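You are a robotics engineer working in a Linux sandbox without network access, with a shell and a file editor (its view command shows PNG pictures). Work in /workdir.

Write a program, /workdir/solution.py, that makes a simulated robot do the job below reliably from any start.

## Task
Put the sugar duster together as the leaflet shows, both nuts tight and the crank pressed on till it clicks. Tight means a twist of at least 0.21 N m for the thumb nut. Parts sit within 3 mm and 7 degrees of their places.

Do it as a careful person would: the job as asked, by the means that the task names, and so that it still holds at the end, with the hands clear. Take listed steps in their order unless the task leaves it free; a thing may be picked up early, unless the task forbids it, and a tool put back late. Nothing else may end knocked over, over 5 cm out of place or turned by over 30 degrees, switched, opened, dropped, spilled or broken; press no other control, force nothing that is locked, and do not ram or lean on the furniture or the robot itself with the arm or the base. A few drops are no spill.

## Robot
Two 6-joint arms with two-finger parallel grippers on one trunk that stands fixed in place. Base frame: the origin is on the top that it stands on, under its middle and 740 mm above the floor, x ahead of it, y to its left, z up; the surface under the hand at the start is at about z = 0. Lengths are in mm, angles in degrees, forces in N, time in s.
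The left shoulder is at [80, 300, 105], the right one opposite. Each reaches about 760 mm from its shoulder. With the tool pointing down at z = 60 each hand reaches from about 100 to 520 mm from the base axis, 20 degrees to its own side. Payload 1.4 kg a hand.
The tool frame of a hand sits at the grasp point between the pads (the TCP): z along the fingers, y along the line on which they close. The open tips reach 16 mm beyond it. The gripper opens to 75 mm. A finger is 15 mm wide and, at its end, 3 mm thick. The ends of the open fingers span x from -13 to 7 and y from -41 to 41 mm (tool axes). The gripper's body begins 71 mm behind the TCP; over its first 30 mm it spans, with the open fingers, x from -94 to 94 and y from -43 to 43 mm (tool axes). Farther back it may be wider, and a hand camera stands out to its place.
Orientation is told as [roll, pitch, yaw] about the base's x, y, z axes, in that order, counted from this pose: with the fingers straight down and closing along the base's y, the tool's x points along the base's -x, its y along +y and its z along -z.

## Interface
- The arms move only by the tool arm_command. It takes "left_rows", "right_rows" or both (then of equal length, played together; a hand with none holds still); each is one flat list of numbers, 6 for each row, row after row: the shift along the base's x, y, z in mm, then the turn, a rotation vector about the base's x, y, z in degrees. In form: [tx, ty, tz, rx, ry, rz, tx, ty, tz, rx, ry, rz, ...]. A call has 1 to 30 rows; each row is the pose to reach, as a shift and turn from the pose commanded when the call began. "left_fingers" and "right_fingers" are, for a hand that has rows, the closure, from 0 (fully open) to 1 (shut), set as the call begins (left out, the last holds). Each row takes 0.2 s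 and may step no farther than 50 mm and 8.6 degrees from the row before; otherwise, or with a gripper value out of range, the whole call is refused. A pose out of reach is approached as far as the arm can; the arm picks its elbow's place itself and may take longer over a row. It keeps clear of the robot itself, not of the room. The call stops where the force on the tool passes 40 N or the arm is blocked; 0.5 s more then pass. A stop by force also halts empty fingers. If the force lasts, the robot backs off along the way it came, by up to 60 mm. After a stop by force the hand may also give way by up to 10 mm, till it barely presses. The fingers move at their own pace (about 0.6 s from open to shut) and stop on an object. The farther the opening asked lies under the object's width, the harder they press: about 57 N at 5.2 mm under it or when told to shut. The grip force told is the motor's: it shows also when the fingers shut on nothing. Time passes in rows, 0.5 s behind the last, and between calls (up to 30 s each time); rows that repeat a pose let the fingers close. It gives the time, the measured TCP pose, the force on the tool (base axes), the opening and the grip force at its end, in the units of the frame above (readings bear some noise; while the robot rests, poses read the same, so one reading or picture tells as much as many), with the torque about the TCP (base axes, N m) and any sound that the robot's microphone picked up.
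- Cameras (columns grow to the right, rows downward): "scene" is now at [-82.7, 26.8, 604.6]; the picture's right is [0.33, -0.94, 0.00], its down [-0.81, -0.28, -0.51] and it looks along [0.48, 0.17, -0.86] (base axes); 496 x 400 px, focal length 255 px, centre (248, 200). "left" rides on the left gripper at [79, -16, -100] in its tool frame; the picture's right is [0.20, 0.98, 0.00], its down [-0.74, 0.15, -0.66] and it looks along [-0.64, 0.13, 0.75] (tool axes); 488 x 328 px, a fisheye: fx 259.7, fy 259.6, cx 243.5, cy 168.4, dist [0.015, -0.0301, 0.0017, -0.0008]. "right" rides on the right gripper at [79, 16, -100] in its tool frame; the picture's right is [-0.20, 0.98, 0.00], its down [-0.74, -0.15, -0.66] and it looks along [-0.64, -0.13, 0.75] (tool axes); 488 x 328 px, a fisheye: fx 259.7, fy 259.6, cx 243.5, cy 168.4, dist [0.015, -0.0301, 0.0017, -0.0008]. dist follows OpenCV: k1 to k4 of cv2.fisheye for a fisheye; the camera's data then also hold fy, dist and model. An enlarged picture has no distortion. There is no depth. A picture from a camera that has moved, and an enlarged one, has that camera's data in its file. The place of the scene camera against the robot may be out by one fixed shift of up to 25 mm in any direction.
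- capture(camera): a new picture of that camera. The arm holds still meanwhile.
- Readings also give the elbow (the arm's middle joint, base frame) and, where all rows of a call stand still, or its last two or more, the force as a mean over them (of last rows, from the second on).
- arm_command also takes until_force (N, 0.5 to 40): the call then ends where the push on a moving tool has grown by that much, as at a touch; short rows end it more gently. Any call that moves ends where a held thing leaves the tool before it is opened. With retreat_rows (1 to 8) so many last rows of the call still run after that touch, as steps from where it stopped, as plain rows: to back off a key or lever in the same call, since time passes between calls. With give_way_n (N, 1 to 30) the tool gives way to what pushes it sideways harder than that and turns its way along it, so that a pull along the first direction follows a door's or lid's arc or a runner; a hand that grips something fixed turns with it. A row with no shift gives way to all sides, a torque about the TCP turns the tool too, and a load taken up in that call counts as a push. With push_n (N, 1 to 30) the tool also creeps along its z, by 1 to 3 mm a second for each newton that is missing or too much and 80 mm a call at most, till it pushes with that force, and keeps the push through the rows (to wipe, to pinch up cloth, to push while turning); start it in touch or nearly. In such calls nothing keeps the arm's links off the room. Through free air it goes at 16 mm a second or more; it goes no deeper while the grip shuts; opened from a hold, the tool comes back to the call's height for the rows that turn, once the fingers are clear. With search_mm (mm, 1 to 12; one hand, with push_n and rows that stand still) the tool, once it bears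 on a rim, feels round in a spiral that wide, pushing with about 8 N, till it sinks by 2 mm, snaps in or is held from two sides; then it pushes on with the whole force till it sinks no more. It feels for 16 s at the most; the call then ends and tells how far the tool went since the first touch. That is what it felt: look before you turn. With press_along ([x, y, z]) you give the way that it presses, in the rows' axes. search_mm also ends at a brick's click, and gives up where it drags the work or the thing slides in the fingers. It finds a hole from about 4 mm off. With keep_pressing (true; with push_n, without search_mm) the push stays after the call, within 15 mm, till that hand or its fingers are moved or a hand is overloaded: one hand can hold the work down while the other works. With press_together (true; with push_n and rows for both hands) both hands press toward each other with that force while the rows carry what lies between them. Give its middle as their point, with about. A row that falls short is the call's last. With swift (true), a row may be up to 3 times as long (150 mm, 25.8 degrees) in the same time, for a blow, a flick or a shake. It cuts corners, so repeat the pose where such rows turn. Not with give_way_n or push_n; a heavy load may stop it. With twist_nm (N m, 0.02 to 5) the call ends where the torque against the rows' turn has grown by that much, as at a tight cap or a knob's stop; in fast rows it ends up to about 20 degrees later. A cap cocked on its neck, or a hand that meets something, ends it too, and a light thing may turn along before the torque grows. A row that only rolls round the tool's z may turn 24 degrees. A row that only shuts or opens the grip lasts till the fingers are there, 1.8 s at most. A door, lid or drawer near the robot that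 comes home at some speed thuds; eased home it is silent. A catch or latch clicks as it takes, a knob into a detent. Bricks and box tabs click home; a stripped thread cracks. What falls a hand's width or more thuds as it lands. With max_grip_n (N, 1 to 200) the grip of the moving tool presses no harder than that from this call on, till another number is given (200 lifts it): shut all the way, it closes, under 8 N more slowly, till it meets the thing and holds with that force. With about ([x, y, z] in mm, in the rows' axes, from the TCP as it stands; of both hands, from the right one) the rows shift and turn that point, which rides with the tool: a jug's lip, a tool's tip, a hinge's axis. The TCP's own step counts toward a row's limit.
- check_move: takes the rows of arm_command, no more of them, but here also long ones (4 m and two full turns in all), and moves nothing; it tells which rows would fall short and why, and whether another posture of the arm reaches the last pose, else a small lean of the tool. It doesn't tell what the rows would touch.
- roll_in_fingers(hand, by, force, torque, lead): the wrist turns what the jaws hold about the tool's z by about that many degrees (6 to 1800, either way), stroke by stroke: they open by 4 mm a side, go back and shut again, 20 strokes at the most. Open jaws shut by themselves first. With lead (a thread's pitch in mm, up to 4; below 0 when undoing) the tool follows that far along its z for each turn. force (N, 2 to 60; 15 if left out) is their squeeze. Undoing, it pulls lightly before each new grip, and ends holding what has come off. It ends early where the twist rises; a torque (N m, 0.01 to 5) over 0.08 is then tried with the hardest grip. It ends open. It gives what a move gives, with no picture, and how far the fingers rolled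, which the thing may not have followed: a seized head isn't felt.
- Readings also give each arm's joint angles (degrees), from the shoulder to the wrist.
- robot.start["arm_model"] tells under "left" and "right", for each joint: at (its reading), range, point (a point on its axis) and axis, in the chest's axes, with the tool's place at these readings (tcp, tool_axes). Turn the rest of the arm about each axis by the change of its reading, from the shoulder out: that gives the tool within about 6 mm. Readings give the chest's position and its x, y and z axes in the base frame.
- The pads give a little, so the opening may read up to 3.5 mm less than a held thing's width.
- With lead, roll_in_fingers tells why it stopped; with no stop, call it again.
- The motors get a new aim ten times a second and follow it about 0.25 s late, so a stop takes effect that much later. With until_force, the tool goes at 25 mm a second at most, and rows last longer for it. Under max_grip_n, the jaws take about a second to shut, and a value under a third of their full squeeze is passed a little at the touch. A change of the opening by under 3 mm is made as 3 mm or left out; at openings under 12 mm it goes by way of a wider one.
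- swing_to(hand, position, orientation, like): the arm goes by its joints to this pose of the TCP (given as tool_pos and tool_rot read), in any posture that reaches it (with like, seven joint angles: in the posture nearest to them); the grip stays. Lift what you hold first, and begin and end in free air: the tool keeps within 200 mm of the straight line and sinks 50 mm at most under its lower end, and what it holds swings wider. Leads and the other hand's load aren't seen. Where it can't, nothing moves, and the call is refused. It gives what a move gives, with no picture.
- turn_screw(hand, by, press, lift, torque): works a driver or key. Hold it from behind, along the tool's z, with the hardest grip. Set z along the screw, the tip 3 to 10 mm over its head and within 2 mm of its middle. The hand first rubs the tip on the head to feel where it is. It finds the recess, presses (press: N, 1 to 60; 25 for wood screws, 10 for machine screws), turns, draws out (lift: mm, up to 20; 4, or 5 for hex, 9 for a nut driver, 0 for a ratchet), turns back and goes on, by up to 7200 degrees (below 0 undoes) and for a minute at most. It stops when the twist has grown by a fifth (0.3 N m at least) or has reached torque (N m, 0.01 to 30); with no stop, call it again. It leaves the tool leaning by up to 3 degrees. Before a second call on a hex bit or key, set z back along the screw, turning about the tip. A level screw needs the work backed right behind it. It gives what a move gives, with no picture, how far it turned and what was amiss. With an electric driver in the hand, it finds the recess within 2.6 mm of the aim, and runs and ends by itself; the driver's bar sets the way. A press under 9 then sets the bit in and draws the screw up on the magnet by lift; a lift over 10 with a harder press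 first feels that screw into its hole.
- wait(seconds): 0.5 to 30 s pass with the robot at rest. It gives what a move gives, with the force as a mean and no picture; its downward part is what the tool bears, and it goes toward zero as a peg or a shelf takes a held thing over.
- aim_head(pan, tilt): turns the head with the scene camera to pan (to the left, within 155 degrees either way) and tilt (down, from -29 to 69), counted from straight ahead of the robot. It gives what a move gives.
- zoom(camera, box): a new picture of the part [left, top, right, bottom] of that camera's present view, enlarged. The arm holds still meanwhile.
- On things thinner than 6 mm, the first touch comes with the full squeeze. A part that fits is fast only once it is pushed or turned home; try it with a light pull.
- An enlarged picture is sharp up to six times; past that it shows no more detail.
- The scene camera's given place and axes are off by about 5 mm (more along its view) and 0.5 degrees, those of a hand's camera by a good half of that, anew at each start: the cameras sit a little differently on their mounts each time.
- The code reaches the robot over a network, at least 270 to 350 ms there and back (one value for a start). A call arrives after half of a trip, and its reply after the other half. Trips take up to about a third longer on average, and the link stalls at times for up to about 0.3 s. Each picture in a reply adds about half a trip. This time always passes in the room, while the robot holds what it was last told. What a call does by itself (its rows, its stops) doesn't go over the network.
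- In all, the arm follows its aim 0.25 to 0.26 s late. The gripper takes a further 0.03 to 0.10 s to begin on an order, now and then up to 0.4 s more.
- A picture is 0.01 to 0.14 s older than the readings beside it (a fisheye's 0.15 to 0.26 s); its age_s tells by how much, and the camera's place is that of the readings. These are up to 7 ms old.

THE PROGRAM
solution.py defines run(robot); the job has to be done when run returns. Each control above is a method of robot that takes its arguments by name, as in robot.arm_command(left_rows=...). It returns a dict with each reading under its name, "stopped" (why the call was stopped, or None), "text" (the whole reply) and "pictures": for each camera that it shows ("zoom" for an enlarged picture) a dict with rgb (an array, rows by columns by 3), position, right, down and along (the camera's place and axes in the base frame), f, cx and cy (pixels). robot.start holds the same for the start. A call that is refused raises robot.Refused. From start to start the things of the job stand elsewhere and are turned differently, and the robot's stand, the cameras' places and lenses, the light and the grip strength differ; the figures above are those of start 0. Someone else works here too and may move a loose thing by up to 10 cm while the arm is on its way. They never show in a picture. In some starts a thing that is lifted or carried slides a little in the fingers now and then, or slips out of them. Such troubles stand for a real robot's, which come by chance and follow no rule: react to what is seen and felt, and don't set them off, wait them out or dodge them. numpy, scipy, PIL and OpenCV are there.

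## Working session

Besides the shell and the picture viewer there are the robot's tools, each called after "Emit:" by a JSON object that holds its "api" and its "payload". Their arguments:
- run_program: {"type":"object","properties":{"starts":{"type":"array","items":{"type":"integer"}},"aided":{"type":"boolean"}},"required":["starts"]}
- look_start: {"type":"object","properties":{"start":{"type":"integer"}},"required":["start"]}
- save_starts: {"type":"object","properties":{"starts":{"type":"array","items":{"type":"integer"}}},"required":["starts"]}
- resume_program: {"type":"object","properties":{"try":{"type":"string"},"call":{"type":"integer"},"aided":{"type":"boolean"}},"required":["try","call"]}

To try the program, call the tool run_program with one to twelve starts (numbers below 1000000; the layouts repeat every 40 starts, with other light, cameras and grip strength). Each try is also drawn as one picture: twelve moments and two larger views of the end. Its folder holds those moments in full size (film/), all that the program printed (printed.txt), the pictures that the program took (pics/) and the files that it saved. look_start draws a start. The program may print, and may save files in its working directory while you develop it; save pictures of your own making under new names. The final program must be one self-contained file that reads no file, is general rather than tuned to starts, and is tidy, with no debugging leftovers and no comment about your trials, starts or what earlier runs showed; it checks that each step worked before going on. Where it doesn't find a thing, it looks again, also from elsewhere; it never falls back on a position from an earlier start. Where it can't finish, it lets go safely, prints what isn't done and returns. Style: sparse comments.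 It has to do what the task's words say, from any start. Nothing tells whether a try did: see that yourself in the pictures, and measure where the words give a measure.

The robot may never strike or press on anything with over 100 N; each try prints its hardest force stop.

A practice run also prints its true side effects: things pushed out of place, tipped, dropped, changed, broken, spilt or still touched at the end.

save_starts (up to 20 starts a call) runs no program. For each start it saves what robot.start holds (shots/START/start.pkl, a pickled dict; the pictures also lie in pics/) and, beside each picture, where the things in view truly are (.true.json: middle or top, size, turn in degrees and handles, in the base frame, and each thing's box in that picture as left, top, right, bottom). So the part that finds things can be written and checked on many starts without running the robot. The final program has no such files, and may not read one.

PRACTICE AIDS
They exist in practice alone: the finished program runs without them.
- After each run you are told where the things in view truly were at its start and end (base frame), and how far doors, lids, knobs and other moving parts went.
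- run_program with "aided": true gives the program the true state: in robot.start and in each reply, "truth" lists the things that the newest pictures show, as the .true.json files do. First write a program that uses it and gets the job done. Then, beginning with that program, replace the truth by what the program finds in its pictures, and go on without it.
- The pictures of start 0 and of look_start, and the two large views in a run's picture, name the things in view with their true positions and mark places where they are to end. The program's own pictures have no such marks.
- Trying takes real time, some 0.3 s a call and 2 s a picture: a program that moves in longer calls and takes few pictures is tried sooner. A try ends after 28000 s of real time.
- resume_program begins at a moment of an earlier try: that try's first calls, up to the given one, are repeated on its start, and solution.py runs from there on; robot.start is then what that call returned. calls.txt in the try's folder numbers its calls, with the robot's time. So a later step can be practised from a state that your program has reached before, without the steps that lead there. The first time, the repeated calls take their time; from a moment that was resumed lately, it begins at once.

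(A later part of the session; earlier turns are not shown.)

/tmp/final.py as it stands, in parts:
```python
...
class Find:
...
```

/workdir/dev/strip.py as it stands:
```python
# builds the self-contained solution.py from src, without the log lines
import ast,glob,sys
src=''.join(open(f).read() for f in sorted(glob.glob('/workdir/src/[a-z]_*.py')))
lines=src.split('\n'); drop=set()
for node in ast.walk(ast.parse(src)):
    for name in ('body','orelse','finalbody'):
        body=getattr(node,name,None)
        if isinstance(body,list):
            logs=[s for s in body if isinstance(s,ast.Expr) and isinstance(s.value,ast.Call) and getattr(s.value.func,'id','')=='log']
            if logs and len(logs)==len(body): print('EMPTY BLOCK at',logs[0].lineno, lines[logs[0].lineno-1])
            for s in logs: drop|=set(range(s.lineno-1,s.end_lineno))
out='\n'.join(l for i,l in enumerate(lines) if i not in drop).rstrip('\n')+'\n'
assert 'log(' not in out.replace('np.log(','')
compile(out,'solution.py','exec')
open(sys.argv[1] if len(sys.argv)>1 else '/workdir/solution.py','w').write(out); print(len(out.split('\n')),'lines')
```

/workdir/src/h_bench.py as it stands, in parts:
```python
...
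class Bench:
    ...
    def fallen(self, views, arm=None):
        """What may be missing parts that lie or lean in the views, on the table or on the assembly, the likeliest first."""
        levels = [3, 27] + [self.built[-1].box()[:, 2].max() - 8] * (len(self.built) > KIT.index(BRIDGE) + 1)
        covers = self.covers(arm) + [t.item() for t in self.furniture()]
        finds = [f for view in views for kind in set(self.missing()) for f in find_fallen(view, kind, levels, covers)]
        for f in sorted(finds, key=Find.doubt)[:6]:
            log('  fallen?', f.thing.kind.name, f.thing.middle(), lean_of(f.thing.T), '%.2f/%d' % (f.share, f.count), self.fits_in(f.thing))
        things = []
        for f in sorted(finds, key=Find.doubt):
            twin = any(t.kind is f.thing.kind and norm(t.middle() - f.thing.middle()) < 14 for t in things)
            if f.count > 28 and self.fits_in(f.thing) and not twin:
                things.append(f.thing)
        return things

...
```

```bash
cd /workdir && python3 - <<'E'
import re
p='src/h_bench.py'; s=open(p).read()
a=s.index("        for f in sorted(finds, key=Find.doubt)[:6]:\n"); b=s.index("        things = []\n",a)
s=s[:a]+s[b:]; open(p,'w').write(s)
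E
python3 dev/strip.py /tmp/final.py && sed -n 1,585p /tmp/final.py
```

```text
2215 lines
"""Assembles the sugar duster in the order of its leaflet. Lengths are in mm, angles in degrees."""
import itertools
from contextlib import suppress
from dataclasses import dataclass, field

import cv2
import numpy as np
from scipy.spatial import ConvexHull
from scipy.spatial.transform import Rotation

inv, norm = np.linalg.inv, np.linalg.norm


class Trouble(Exception):
    """A step did not work out."""


class Setback(Exception):
    """The part of an earlier step has left its place."""


# ---------------------------------------------------------------- poses

def turn(axis, angle):
    c, s = np.cos(np.radians(angle)), np.sin(np.radians(angle))
    i, j = (axis + 1) % 3, (axis + 2) % 3
    R = np.eye(3)
    R[i, i], R[i, j], R[j, i], R[j, j] = c, -s, s, c
    return R


def pose(p=(0, 0, 0), R=np.eye(3)):
    T = np.eye(4)
    T[:3, :3], T[:3, 3] = R, p
    return T


def upright(x, y, z, yaw=0):
    return pose((x, y, z), turn(2, yaw))


def raised(T, height):
    return pose((0, 0, height)) @ T


def spun(T, angle):
    return T @ upright(0, 0, 0, angle)


def facing_away(T):
    return T if T[:2, 0] @ T[:2, 3] > 0 else spun(T, 180)


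def apply(T, P):
    return np.asarray(P, float) @ T[:3, :3].T + T[:3, 3]


def expm(x):
    return pose(x[:3], cv2.Rodrigues(np.radians(x[3:], dtype=float))[0])


def logm(T):
    return np.r_[T[:3, 3], Rotation.from_matrix(T[:3, :3]).as_rotvec(degrees=True)]


def yaw_of(T):
    return np.degrees(np.arctan2(T[1, 0] - T[0, 1], T[0, 0] + T[1, 1]))


def lean_of(T):
    return np.degrees(np.arccos(np.clip(T[2, 2], -1, 1)))


def wrap(angle, period=360):
    return (angle + period / 2) % period - period / 2


def spread(*sigmas):
    return np.diag(np.square(sigmas, dtype=float))


def axes(right, down, along):
    U, _, V = np.linalg.svd(np.array([right, down, along]).T)
    return U @ V


# ---------------------------------------------------------------- shapes

class Cylinder:
    def __init__(self, r, z0, z1, at=(0, 0)):
        self.r, self.z0, self.z1, self.at = r, z0, z1, np.array(at)

    def span(self, P, D):
        Q = P[:, :2] - self.at
        a, b = (D[:, :2] ** 2).sum(1) + 1e-12, (Q * D[:, :2]).sum(1)
        w = np.sqrt(np.maximum(b * b - a * ((Q * Q).sum(1) - self.r ** 2), 0))
        t = (np.array([self.z0, self.z1]) - P[:, 2:]) / (D[:, 2:] + 1e-12)
        return np.maximum((-b - w) / a, t.min(1)), np.minimum((-b + w) / a, t.max(1))

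    def distance(self, P):
        side = np.hypot(P[:, 0] - self.at[0], P[:, 1] - self.at[1]) - self.r
        end = np.maximum(self.z0 - P[:, 2], P[:, 2] - self.z1)
        return np.where((side > 0) & (end > 0), np.hypot(side, end), np.maximum(side, end))


class Hull:
    def __init__(self, corners):
        planes = np.unique(ConvexHull(corners).equations.round(6), axis=0)
        self.normals, self.offsets = planes[:, :3], planes[:, 3]

    def span(self, P, D):
        rate = D @ self.normals.T + 1e-12
        t = -(P @ self.normals.T + self.offsets) / rate
        return np.where(rate < 0, t, -1e9).max(1), np.where(rate > 0, t, 1e9).min(1)

    def distance(self, P):
        return (P @ self.normals.T + self.offsets).max(1)


def corners(hx, hy, z, at=(0, 0), yaw=0):
    return (np.array([[-hx, -hy, z], [hx, -hy, z], [hx, hy, z], [-hx, hy, z]]) + [*at, 0]) @ turn(2, yaw).T


def square(half, z):
    ends = corners(half, half, z)
    return np.linspace(ends, np.roll(ends, 1, 0), 16, endpoint=False).reshape(-1, 3)


def block(hx, hy, z0, z1, at=(0, 0), yaw=0):
    return Hull(np.r_[corners(hx, hy, z0, at, yaw), corners(hx, hy, z1, at, yaw)])


class Shape:
    """Solids that block sight and motion, and the edges that show in a picture."""

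    def __init__(self, solids=()):
        self.solids, self.lines, self.circles, self.cones = list(solids), [], [], []

    def solid(self, body, hole=None):
        self.solids.append((body, hole))
        return self

    def tube(self, r, z0, z1, bore=0, at=(0, 0)):
        return self.solid(Cylinder(r, z0, z1, at), Cylinder(bore, z0 - 99, z1 + 99, at) if bore else None)

    def lathe(self, *profile, at=(0, 0), smooth=False):
        """Edges of a turned face, given as (radius, height) pairs; it has a contour where it rises."""
        self.circles += [(*at, z, r, 0) for r, z in (profile[::len(profile) - 1] if smooth else profile)]
        self.cones += [(*at, *a, *b) for a, b in zip(profile, profile[1:]) if b[1] - a[1] > 2]
        return self

    def wire(self, r, z, half):
        self.circles += [(0, 0, z, r, half), (0, 0, z, r, -half)]
        return self

    def loop(self, points):
        self.lines += zip(points, np.roll(points, 1, 0))
        return self

    def box(self, hx, hy, z0, z1, at=(0, 0), yaw=0, bore=0):
        low, high = corners(hx, hy, z0, at, yaw), corners(hx, hy, z1, at, yaw)
        self.lines += zip(low, high)
        if bore:
            self.loop(corners(bore, bore, z1, at, yaw))
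        hole = block(bore, bore, z0 - 99, z1 + 99, at, yaw) if bore else None
        return self.loop(high).solid(Hull(np.r_[low, high]), hole)

    def outline(self, eye, step):
        """Points along the edges as seen from the eye, and the edges' directions there."""
        lines, P, D = list(self.lines), [np.zeros((0, 3))], [np.zeros((0, 3))]
        for x, y, r0, z0, r1, z1 in self.cones:
            level = r0 + (r1 - r0) * (eye[2] - z0) / (z1 - z0)
            half = np.arccos(np.clip(level / (np.hypot(eye[0] - x, eye[1] - y) + 1e-9), -1, 1))
            for a in np.arctan2(eye[1] - y, eye[0] - x) + np.array([-half, half]):
                lines.append([np.array([x + r * np.cos(a), y + r * np.sin(a), z]) for r, z in ((r0, z0), (r1, z1))])
        for a, b in lines:
            n = max(2, int(norm(b - a) / step))
            P.append(a + (b - a) * (np.arange(n)[:, None] + .5) / n)
            D.append(np.tile((b - a) / norm(b - a), (n, 1)))
        for x, y, z, r, half in self.circles:
            t = np.linspace(0, 2 * np.pi, max(8, int(2 * np.pi * r / step)), endpoint=False)
            P.append(np.c_[x + r * np.cos(t), y + r * np.sin(t), z + 0 * t])
            D.append(np.c_[-np.sin(t), np.cos(t), 0 * t])
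            if half:
                sideways = np.cross(D[-1], eye - P[-1])
                P[-1] += np.sign(half) * max(abs(half), .27 * step) * sideways / norm(sideways, axis=1)[:, None]
        return np.vstack(P), np.vstack(D)

    def hides(self, eye, P):
        reach = norm(eye - P, axis=1)
        D = (eye - P) / reach[:, None]
        hidden = np.zeros(len(P), bool)
        for body, hole in self.solids:
            a, b = body.span(P, D)
            a, b = np.maximum(a, 0), np.minimum(b, reach)
            depth = b - a
            if hole:
                c, d = hole.span(P, D)
                depth -= np.maximum(0, np.minimum(b, d) - np.maximum(a, c))
            hidden |= depth > .4
        return hidden

    def seen(self, eye, step):
        P, D = self.outline(eye, step)
        shown = ~self.hides(eye, P)
        return P[shown], D[shown]

    def distance(self, P):
        return np.min([np.maximum(body.distance(P), -hole.distance(P)) if hole else body.distance(P)
                       for body, hole in self.solids], axis=0)


# ---------------------------------------------------------------- fitting shapes to pictures

class View:
    """A pinhole picture, taken from the camera pose T."""

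    def __init__(self, picture, T):
        self.rgb, self.f, self.T = np.asarray(picture['rgb']), picture['f'], T
        self.centre = np.array([picture['cx'], picture['cy']]) - .5
        self.size = np.array(self.rgb.shape[1::-1])
        self.image = cv2.GaussianBlur(self.rgb.astype(np.float32), (0, 0), .8)
        self.gx = cv2.Sobel(self.image, -1, 1, 0, scale=1 / 8)
        self.gy = cv2.Sobel(self.image, -1, 0, 1, scale=1 / 8)
        self.maps, self.colours = None, None

    def pixels(self, P):
        C = (P - self.T[:3, 3]) @ self.T[:3, :3]
        return C[..., :2] / np.maximum(C[..., 2:], 1) * self.f + self.centre

    def ground(self, u, z):
        rays = np.c_[(u - self.centre) / self.f, np.ones(len(u))] @ self.T[:3, :3].T
        return self.T[:3, 3] + rays * (z - self.T[2, 3]) / np.minimum(rays[:, 2:], -1e-6)

    def inside(self, u, border=3):
        return ((u > border) & (u < self.size - 1 - border)).all(-1)

    def across(self, P, D):
        u = self.pixels(P)
        t = self.pixels(P + .05 * D) - u
        return u, np.c_[-t[:, 1], t[:, 0]] / (norm(t, axis=1)[:, None] + 1e-12)

    def lookup(self, table, u, outside, *layer):
        shown = self.inside(u, 0)
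        u = np.where(shown[..., None], u + .5, 0).astype(int)
        return np.where(shown, table[(*layer, u[..., 1], u[..., 0])], outside)

    def directions(self, P, D):
        n = self.across(P, D)[1]
        return np.round(np.arctan2(n[:, 1], n[:, 0]) * 8 / np.pi).astype(int) % 8

    def painted(self, colour):
        if self.colours is None:
            r, g, b = np.log(self.image + 8).transpose(2, 0, 1)
            red, yellow = (r - g > .5) & (b - g < .3), (b - g < -.42) & (r - g <= .5) & (r - g > -.1)
            plain, light = ~red & ~yellow & (r - g > -.17) & (b - g < .3), g - np.median(g)
            self.colours = dict(red=red, yellow=yellow, plain=plain, dark=plain & (light < -.2), pale=plain & (light > 0))
        return self.colours[colour]

    def tints(self, P):
        """The colours at these points, with little weight on their brightness."""
        u = np.clip(self.pixels(P) + .5, 0, self.size - 1).astype(int)
        r, g, b = np.log(self.image[u[:, 1], u[:, 0]] + 8).T
        return np.c_[r - g, b - g, .1 * g]

    def edge_maps(self):
        """Distance to the nearest edge, for each of eight edge directions."""
        if self.maps is None:
            angle, strength = slopes(self.gx, self.gy)
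            dx, dy = ((16 * strength * f(angle)).astype(np.int16) for f in (np.cos, np.sin))
            edge = cv2.Canny(dx, dy, 30, 60, L2gradient=True) > 0
            alike = [edge & (np.abs(np.cos(angle - k * np.pi / 8)) > .94) for k in range(8)]
            self.maps = np.array([cv2.distanceTransform((~a).astype(np.uint8), cv2.DIST_L2, 3) for a in alike])
        return self.maps

    def edges_near(self, u, n, reach):
        """Offsets along n and strengths of the three best edges at each point."""
        steps = np.arange(-reach - 1, reach + 1.01, .5)
        X, Y = ((u[:, i, None] + n[:, i, None] * steps).astype(np.float32) for i in (0, 1))
        gx, gy = (cv2.remap(g, X, Y, cv2.INTER_CUBIC) for g in (self.gx, self.gy))
        nx, ny = n[:, 0, None, None], n[:, 1, None, None]
        a, along = np.sqrt(((gx * nx + gy * ny) ** 2).mean(2)), np.sqrt(((gy * nx - gx * ny) ** 2).mean(2))
        m = a[:, 1:-1]
        peak = np.where((m > a[:, :-2]) & (m >= a[:, 2:]) & (m > 1.2) & (along[:, 1:-1] < .5 * m + .3), m, 0)
        i, k = np.arange(len(u))[:, None], np.argsort(-peak, axis=1)[:, :3]
        bend = np.minimum(a[i, k] - 2 * a[i, k + 1] + a[i, k + 2], -1e-6)
        return np.where(peak[i, k] > 0, steps[k + 1] + .25 * (a[i, k] - a[i, k + 2]) / bend, 1e3), peak[i, k]


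def slopes(gx, gy):
    xx, yy, xy = (gx * gx).mean(2), (gy * gy).mean(2), (gx * gy).mean(2)
    return .5 * np.arctan2(2 * xy, xx - yy), np.sqrt((xx + yy) / 2 + np.hypot((xx - yy) / 2, xy))


@dataclass
class Match:
    T: np.ndarray
    share: float = 0.
    count: int = 0
    information: np.ndarray = None
    firm: float = 0.  # the share that lies on strong edges

    def found(self, share=.5, count=30):
        return self.share > share and self.count > count


class Fit:
    """Finds the pose T of a rigid group of (shape, pose in the group) behind (shape, world pose) covers."""

    def __init__(self, view, group, T, cov, covers=()):
        self.view, self.group, self.prior, self.cov, self.covers = view, group, T, cov, list(covers)
        self.weight = inv(cov)

    def visible(self, T, spacing):
        eye = self.view.T[:3, 3]
        step = spacing * norm(eye - T[:3, 3]) / self.view.f
        parts = [(shape.outline(apply(inv(T @ S), eye), step), S) for shape, S in self.group]
        P = np.vstack([apply(S, p) for (p, _), S in parts])
        D = np.vstack([d @ S[:3, :3].T for (_, d), S in parts])
        W = apply(T, P)
        keep = np.flatnonzero(self.view.inside(self.view.pixels(W)))
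        for shape, S in [(shape, T @ S) for shape, S in self.group] + self.covers:
            S = inv(S)
            keep = keep[~shape.hides(apply(S, eye), apply(S, W[keep]))]
        return P[keep], D[keep]

    def search(self, seed):
        T, view, rng = self.prior, self.view, np.random.default_rng(seed)
        P, D = self.visible(T, 5)
        if len(P) < 12:
            return T
        some = rng.permutation(len(P))[:160]
        P, D = P[some], D[some]
        way = view.directions(apply(T, P), D @ T[:3, :3].T)
        best, cov = np.zeros((1, 6)), self.cov
        for cap in (24, 14, 9, 6, 4, 3):
            X = np.r_[best, rng.multivariate_normal(best[:10].mean(0), cov, 1200 if len(best) == 1 else 400)]
            R = T[:3, :3] @ Rotation.from_rotvec(X[:, 3:], degrees=True).as_matrix()
            u = view.pixels(P @ R.transpose(0, 2, 1) + apply(T, X[:, :3])[:, None])
            miss = np.minimum(view.lookup(view.edge_maps(), u, .7 * cap, way) / cap, 1)
            best = X[np.argsort(miss.mean(1) + .002 * ((X @ self.weight) * X).sum(1))[:24]]
            cov = 1.3 * np.cov(best.T) + 1e-3 * self.cov
        return T @ expm(best[0])

    def refine(self, T):
        view = self.view
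        slack = max(1, .25 * view.f / norm(view.T[:3, 3] - T[:3, 3]))
        for reach, sigma in ((6, 3), (4, 1.5), (3, .8 * slack), (1 + slack, .6 * slack)):
            P, D = self.visible(T, 4)
            if len(P) < 12:
                return Match(T)
            u, n = view.across(apply(T, P), D @ T[:3, :3].T)
            offsets, strengths = view.edges_near(u, n, reach)
            rows = np.arange(len(P))
            for _ in range(4):
                E = offsets - ((view.pixels(apply(T, P)) - u) * n).sum(1)[:, None]
                W = np.minimum(strengths / 6, 1) / (1 + (E / sigma) ** 2) ** 2
                e, w = E[rows, W.argmax(1)], .2 * W.max(1)
                S = inv(view.T) @ T
                C = apply(S, P)
                g = np.c_[n, -(n * C[:, :2]).sum(1) / C[:, 2]] * view.f / C[:, 2:] @ S[:3, :3]
                J = np.c_[g, np.radians(np.cross(P, g))]
                H = (J.T * w) @ J
                T = T @ expm(np.linalg.solve(H + self.weight, (J.T * w) @ e + self.weight @ logm(inv(T) @ self.prior)))
        met = np.abs(e) < slack
        return Match(T, met.mean(), len(P), H, np.mean(met & (strengths[rows, W.argmax(1)] > 2.5)))

    def best(self, enough=.75, tries=3):
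        found = []
        for seed in range(tries):
            found.append(self.refine(self.search(seed)))
            if found[-1].share > enough:
                break
        return max(found, key=lambda match: match.share * min(match.count, 40))


# ---------------------------------------------------------------- the kit

@dataclass
class Grip:
    """The fingers close on this width round a point of the part, their lowest corner at its height."""
    at: tuple
    width: float
    azimuths: tuple = (0,)
    price: float = 0

    def tool(self, azimuth, tilt):
        x = .5 + tilt / 12
        rise = max((corner - x) * np.sin(np.radians(tilt)) for corner in (-5, 6.5))
        return pose(np.add(self.at, [0, 0, rise]), tool_axes(azimuth, tilt)) @ pose((-x, 0, -16))


@dataclass
class SideGrip(Grip):
    """A grip from above on a part that lies with this side down."""
    side: float = 0

    def tool(self, azimuth, tilt):
        across = Grip((0, 0, -min(self.width / 2 - 2, 7)), self.width)
        return pose(self.at, turn(2, self.side) @ turn(1, -90)) @ across.tool(azimuth, tilt)


@dataclass(eq=False)
class Kind:
    """A sort of part. Its frame is under the middle of its foot; a symmetry of 0 means round."""
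    name: str
    shape: Shape
    radius: float
    height: float
    paint: list
    grips: list = field(default_factory=list)
    symmetry: float = 0
    squeeze: float = 200
    flats: bool = False  # the jaws set it square
    squash: float = 0  # the share of its width that it gives in the grip
    swivel: float = 0  # how far it may have turned unseen

    def yaw_doubt(self, doubt):
        return max(doubt, self.swivel) if self.symmetry else .01


@dataclass(eq=False)
class Thing:
    kind: Kind
    T: np.ndarray

    def item(self):
        return self.kind.shape, self.T

    def middle(self):
        return apply(self.T, [0, 0, self.kind.height / 2])

    def tumbled(self):
        return lean_of(self.T) > 6

    def distance(self, P):
        return self.kind.shape.distance(apply(inv(self.T), P))

    def box(self, border=0):
        r = self.kind.radius + border
        t = np.radians(np.arange(0, 360, 45))
        return apply(self.T, [(r * np.cos(a), r * np.sin(a), z) for a in t for z in (0, self.kind.height)])


SPAN = 98


def base_shape():
    shape = Shape().solid(block(124.7, 74.65, 0, 13.4)).loop(corners(124.7, 74.65, 13.4))
    shape.tube(4, 14, 38).lathe((4, 14), (4, 37), (3, 38))
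    for x in (-SPAN, SPAN):
        shape.box(13.85, 13.85, 14, 44, (x, 0), bore=8.3)
    return shape


def ring_shape():
    return Shape().tube(16, 0, 9, 5.45).lathe((16, 0), (16, 9), (5.45, 9), (4.45, 8))


def pan_shape():
    return (Shape().tube(61, 0, 4).tube(62.4, 6, 14, 62).tube(65.7, 19, 20, 64.4).tube(10, 0, 22)
            .lathe((61, 0), (66, 20), (64.4, 20), (60.5, 4), (10, 4), (10, 22), (8, 24)))


def grid_shape():
    shape = Shape().tube(16, 0, 26, 11.5).lathe((16, 0), (16, 26), (11.5, 26)).tube(57, 7.7, 7.75, 55)
    for r in np.linspace(23.5, 56, 5):
        shape.wire(r, 7.75, .6)
    return shape


def column_shape():
    return Shape().box(8, 8, 2, 105).loop(corners(8, 8, 2)).tube(2.9, 105, 123).lathe((2.9, 105), (2.9, 123), (2, 124))


def bridge_shape(r=31.9, bore=22.2, half=13, length=112, hole=3.9):
    shape = Shape().tube(r, 0, 10, bore).lathe((r, 0), (r, 10), (bore, 10), (bore, 0))
    for s in (-1, 1):
        shape.solid(block((length - 26) / 2, half, 0, 10, (s * (length + 26) / 2, 0))).lathe((hole, 10), at=(s * SPAN, 0))
        for z in (0, 10):
            edge = np.array([(s * x, y, z) for x, y in ((30, -half), (length, -half), (length, half), (30, half))])
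            shape.lines += zip(edge, edge[1:])
    return shape


def nut_shape():
    return Shape().tube(7.7, 0, 4).tube(14.2, 4, 14, 3.35).lathe((7.7, 0), (7.7, 4), (14.2, 4), (14.2, 14), (3.35, 14))


def collar_shape(cup=24.4, floor=19):
    return (Shape().tube(21, 2, 16, 17).tube(28, 16, floor, 17).tube(28, floor, 30, cup)
            .lathe((19.1, 0), (21, 2), (21, 16), (28, 16), (28, 30), (cup, 30), (cup, floor), (17, floor)))


def tube_shape():
    return Shape().tube(24, 1, 52, 21).lathe((24, 1), (24, 52), (21, 52), (21, 0))


def cup_shape(bore=17.7, body=20.5, under=46, low=1):
    return (Shape().tube(body, low, under, bore).tube(27, under, 55, bore)
            .lathe((body, low), (body, under), (27, under), (27, 55), (bore, 55)))


def paddle_shape(r=17, fin=14.2, half=1.3, shaft=4, shoulder=78, tip=3):
    shape = Shape().tube(shaft, 0, shoulder).tube(tip, shoulder, 89)
    shape.lathe((shaft, fin), (shaft, shoulder), (tip, shoulder), (tip, 87.8), (1.8, 89))
    for yaw in range(0, 360, 60):
        shape.box((r - 4) / 2, half, 0, fin, ((r + 4) / 2, 0), yaw)
    return shape


def lid_shape():
    return (Shape().tube(17.3, 1, 6, 7.4).tube(27, 6, 16, 7.4)
            .lathe((17.3, 1), (17.3, 6), (27, 6), (27, 16), (7.4, 16)))


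def bush_shape():
    return Shape().tube(7, .8, 10, 4.3).tube(12, 10, 20, 4.3).lathe((7, .8), (7, 10), (12, 10), (12, 20), (4.3, 20))


def crank_shape(knob=(45.8, 0)):
    return (Shape().tube(11, 0, 15.2).tube(9, 15, 17.1).lathe((11, 0), (11, 15.2), (9.1, 17.1))
            .box(21.6, 5.75, 0, 7.5, (30.6, 0)).loop(corners(21.6, 5.75, 0, (30.6, 0)))
            .tube(5.9, 7.5, 30, at=knob).tube(7.5, 22, 26, at=knob).lathe((6, 7.5), (8, 25.5), (6, 30), at=knob, smooth=True))


def tray_shape(hx, hy):
    return Shape().solid(block(hx, hy, 0, 12), block(hx - 7, hy - 7, -9, 99)).loop(corners(hx, hy, 12.1))


def room_shape():
    """The leaflet and the walls, as they stand behind and beside the hopper tray."""
    leaflet = Hull([(x, y, z) for y in (-262, 166) for x, z in ((168, 0), (215, 300), (360, 0), (360, 300))])
    return Shape().solid(leaflet).solid(block(200, 1500, 0, 900, (555, 0))).solid(block(1500, 200, 0, 900, (0, -525)))


def dabs(colour, r, z, at=(0, 0)):
    t = np.radians(np.arange(20, 360, 45))
    return [(colour, np.c_[at[0] + r * np.cos(t), at[1] + r * np.sin(t), z + 0 * t])]


def askew(*angles, ends=(0,)):
    return tuple({end + side * a for end in ends for a in angles for side in (-1, 1)})


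BASE = Kind('base', base_shape(), 146, 44, [('pale', corners(110, 60, 14)), ('pale', corners(50, 45, 14))], symmetry=180)
RING = Kind('bearing ring', ring_shape(), 16, 9, dabs('pale', 11, 9), [Grip((0, 0, 1.5), 32), Grip((3.5, 0, 1.5), 32, price=15)])
PAN = Kind('catch pan', pan_shape(), 66, 24, dabs('plain', 35, 4), [Grip((0, 0, 7), 20)])
GRID = Kind('wire grid', grid_shape(), 57, 26, dabs('red', 13.5, 26), [Grip((0, 0, 11), 32)])
COLUMN = Kind('column', column_shape(), 12, 124, dabs('plain', 4, 70), [Grip((0, 0, 78), 16)], 90, flats=True)
BRIDGE = Kind('bridge', bridge_shape(), 113, 10, dabs('red', 27, 10) + [('red', corners(80, 7, 10))],
              [Grip((0, 0, -1), 64, askew(0, 20, 33, 43)), Grip((0, 0, 2), 64, askew(0, 20, 33, 43), 4)], 180)
NUT = Kind('thumb nut', nut_shape(), 14, 14, dabs('yellow', 9, 14), [Grip((0, 0, 2.5), 28)])
COLLAR = Kind('spout collar', collar_shape(), 28, 30, dabs('dark', 25, 28), [Grip((0, 0, 19.5), 56)])
TUBE = Kind('hopper tube', tube_shape(), 24, 52, dabs('plain', 22.5, 52), [Grip((0, 0, 28), 48)])
CUP = Kind('sieve cup', cup_shape(), 27, 55, dabs('yellow', 22, 55), [Grip((0, 0, 47), 54)], squeeze=20, squash=.02)
PADDLE = Kind('paddle', paddle_shape(), 17, 89, dabs('plain', 2, 40), [Grip((0, 0, 60), 8, (0, -15, 15, 30))], 60)
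LID = Kind('lid', lid_shape(), 27, 16, dabs('red', 18, 16), [Grip((0, 0, 9), 54)])
BUSH = Kind('bush', bush_shape(), 12, 20, dabs('yellow', 8, 15), [Grip((0, 0, 13), 24)])
CRANK = Kind('crank', crank_shape(), 53, 30, dabs('dark', 6, 17) + dabs('red', 3, 24, (46, 0)),
             [Grip((0, 0, 3), 22, askew(0, 14, ends=(0, 180))), Grip((0, 0, 9), 22, askew(28, 40, ends=(0, 180)), 2),
              Grip((0, 0, 9.5), 22, askew(55, 75, ends=(0, 180)), 9)], 360, swivel=9)

HOLDER = Kind('holder', Shape().box(14.5, 14.5, 0, 20, bore=9).loop(corners(14.5, 14.5, 0)), 21, 20, [], symmetry=90)
HOPPER_TRAY = Kind('hopper tray', tray_shape(160, 135).solid(block(17, 4, 0, 12, (118, 70))).solid(
    block(17, 4, 0, 12, (118, -70))), 210, 13, [], symmetry=180)
PAN_TRAY = Kind('pan tray', tray_shape(160, 145), 216, 13, [], symmetry=180)
TRAY_SIZES = {HOPPER_TRAY: (160, 135), PAN_TRAY: (160, 145)}
ROOM = Kind('room', room_shape(), 2000, 900, [])
POST = Kind('post', Shape().tube(54, 0, 70).tube(44, 0, 700), 50, 700, [])
SHOULDER = Kind('shoulder', Shape().tube(52, 0, 150).solid(block(38, 102, 0, 21)), 110, 150, [])


# ---------------------------------------------------------------- the arms

DOWN = np.diag([-1., 1, -1])
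LOWEST, HIGHEST = np.array([-148, -88, 22, -88, 2, -118]), np.array([173, 118, 175, 88, 178, 118])
STIFFNESS = np.radians([80, 80, 80, 10, 10, 10])  # N m per degree
# A joint trails its aim by a lag, give or take its friction: in degrees, and in degrees per N m of its load.
LAG, LAG_RATE = np.array([0, 0, .5, 0, 0, 0]), np.array([0, -.03, -.125, -.12, -.65, 0])
FRICTION, FRICTION_RATE = np.array([.36, .3, .3, .5, .58, .6]), np.array([0, .12, .11, .42, .85, 0])
LEAST_STEP = np.array([.18, .45, .35, .25, .2, .22])
SCATTER = np.array([.06, .1, .12, .1, .07, .07])  # of the place where a joint stops
PLAY = np.array([.21, .08, 0, 0, .12, .07])  # of the gears
BENDING = np.array([0, .035, .1, .26, 1.4, 0])  # degrees per N m between motor and link
```

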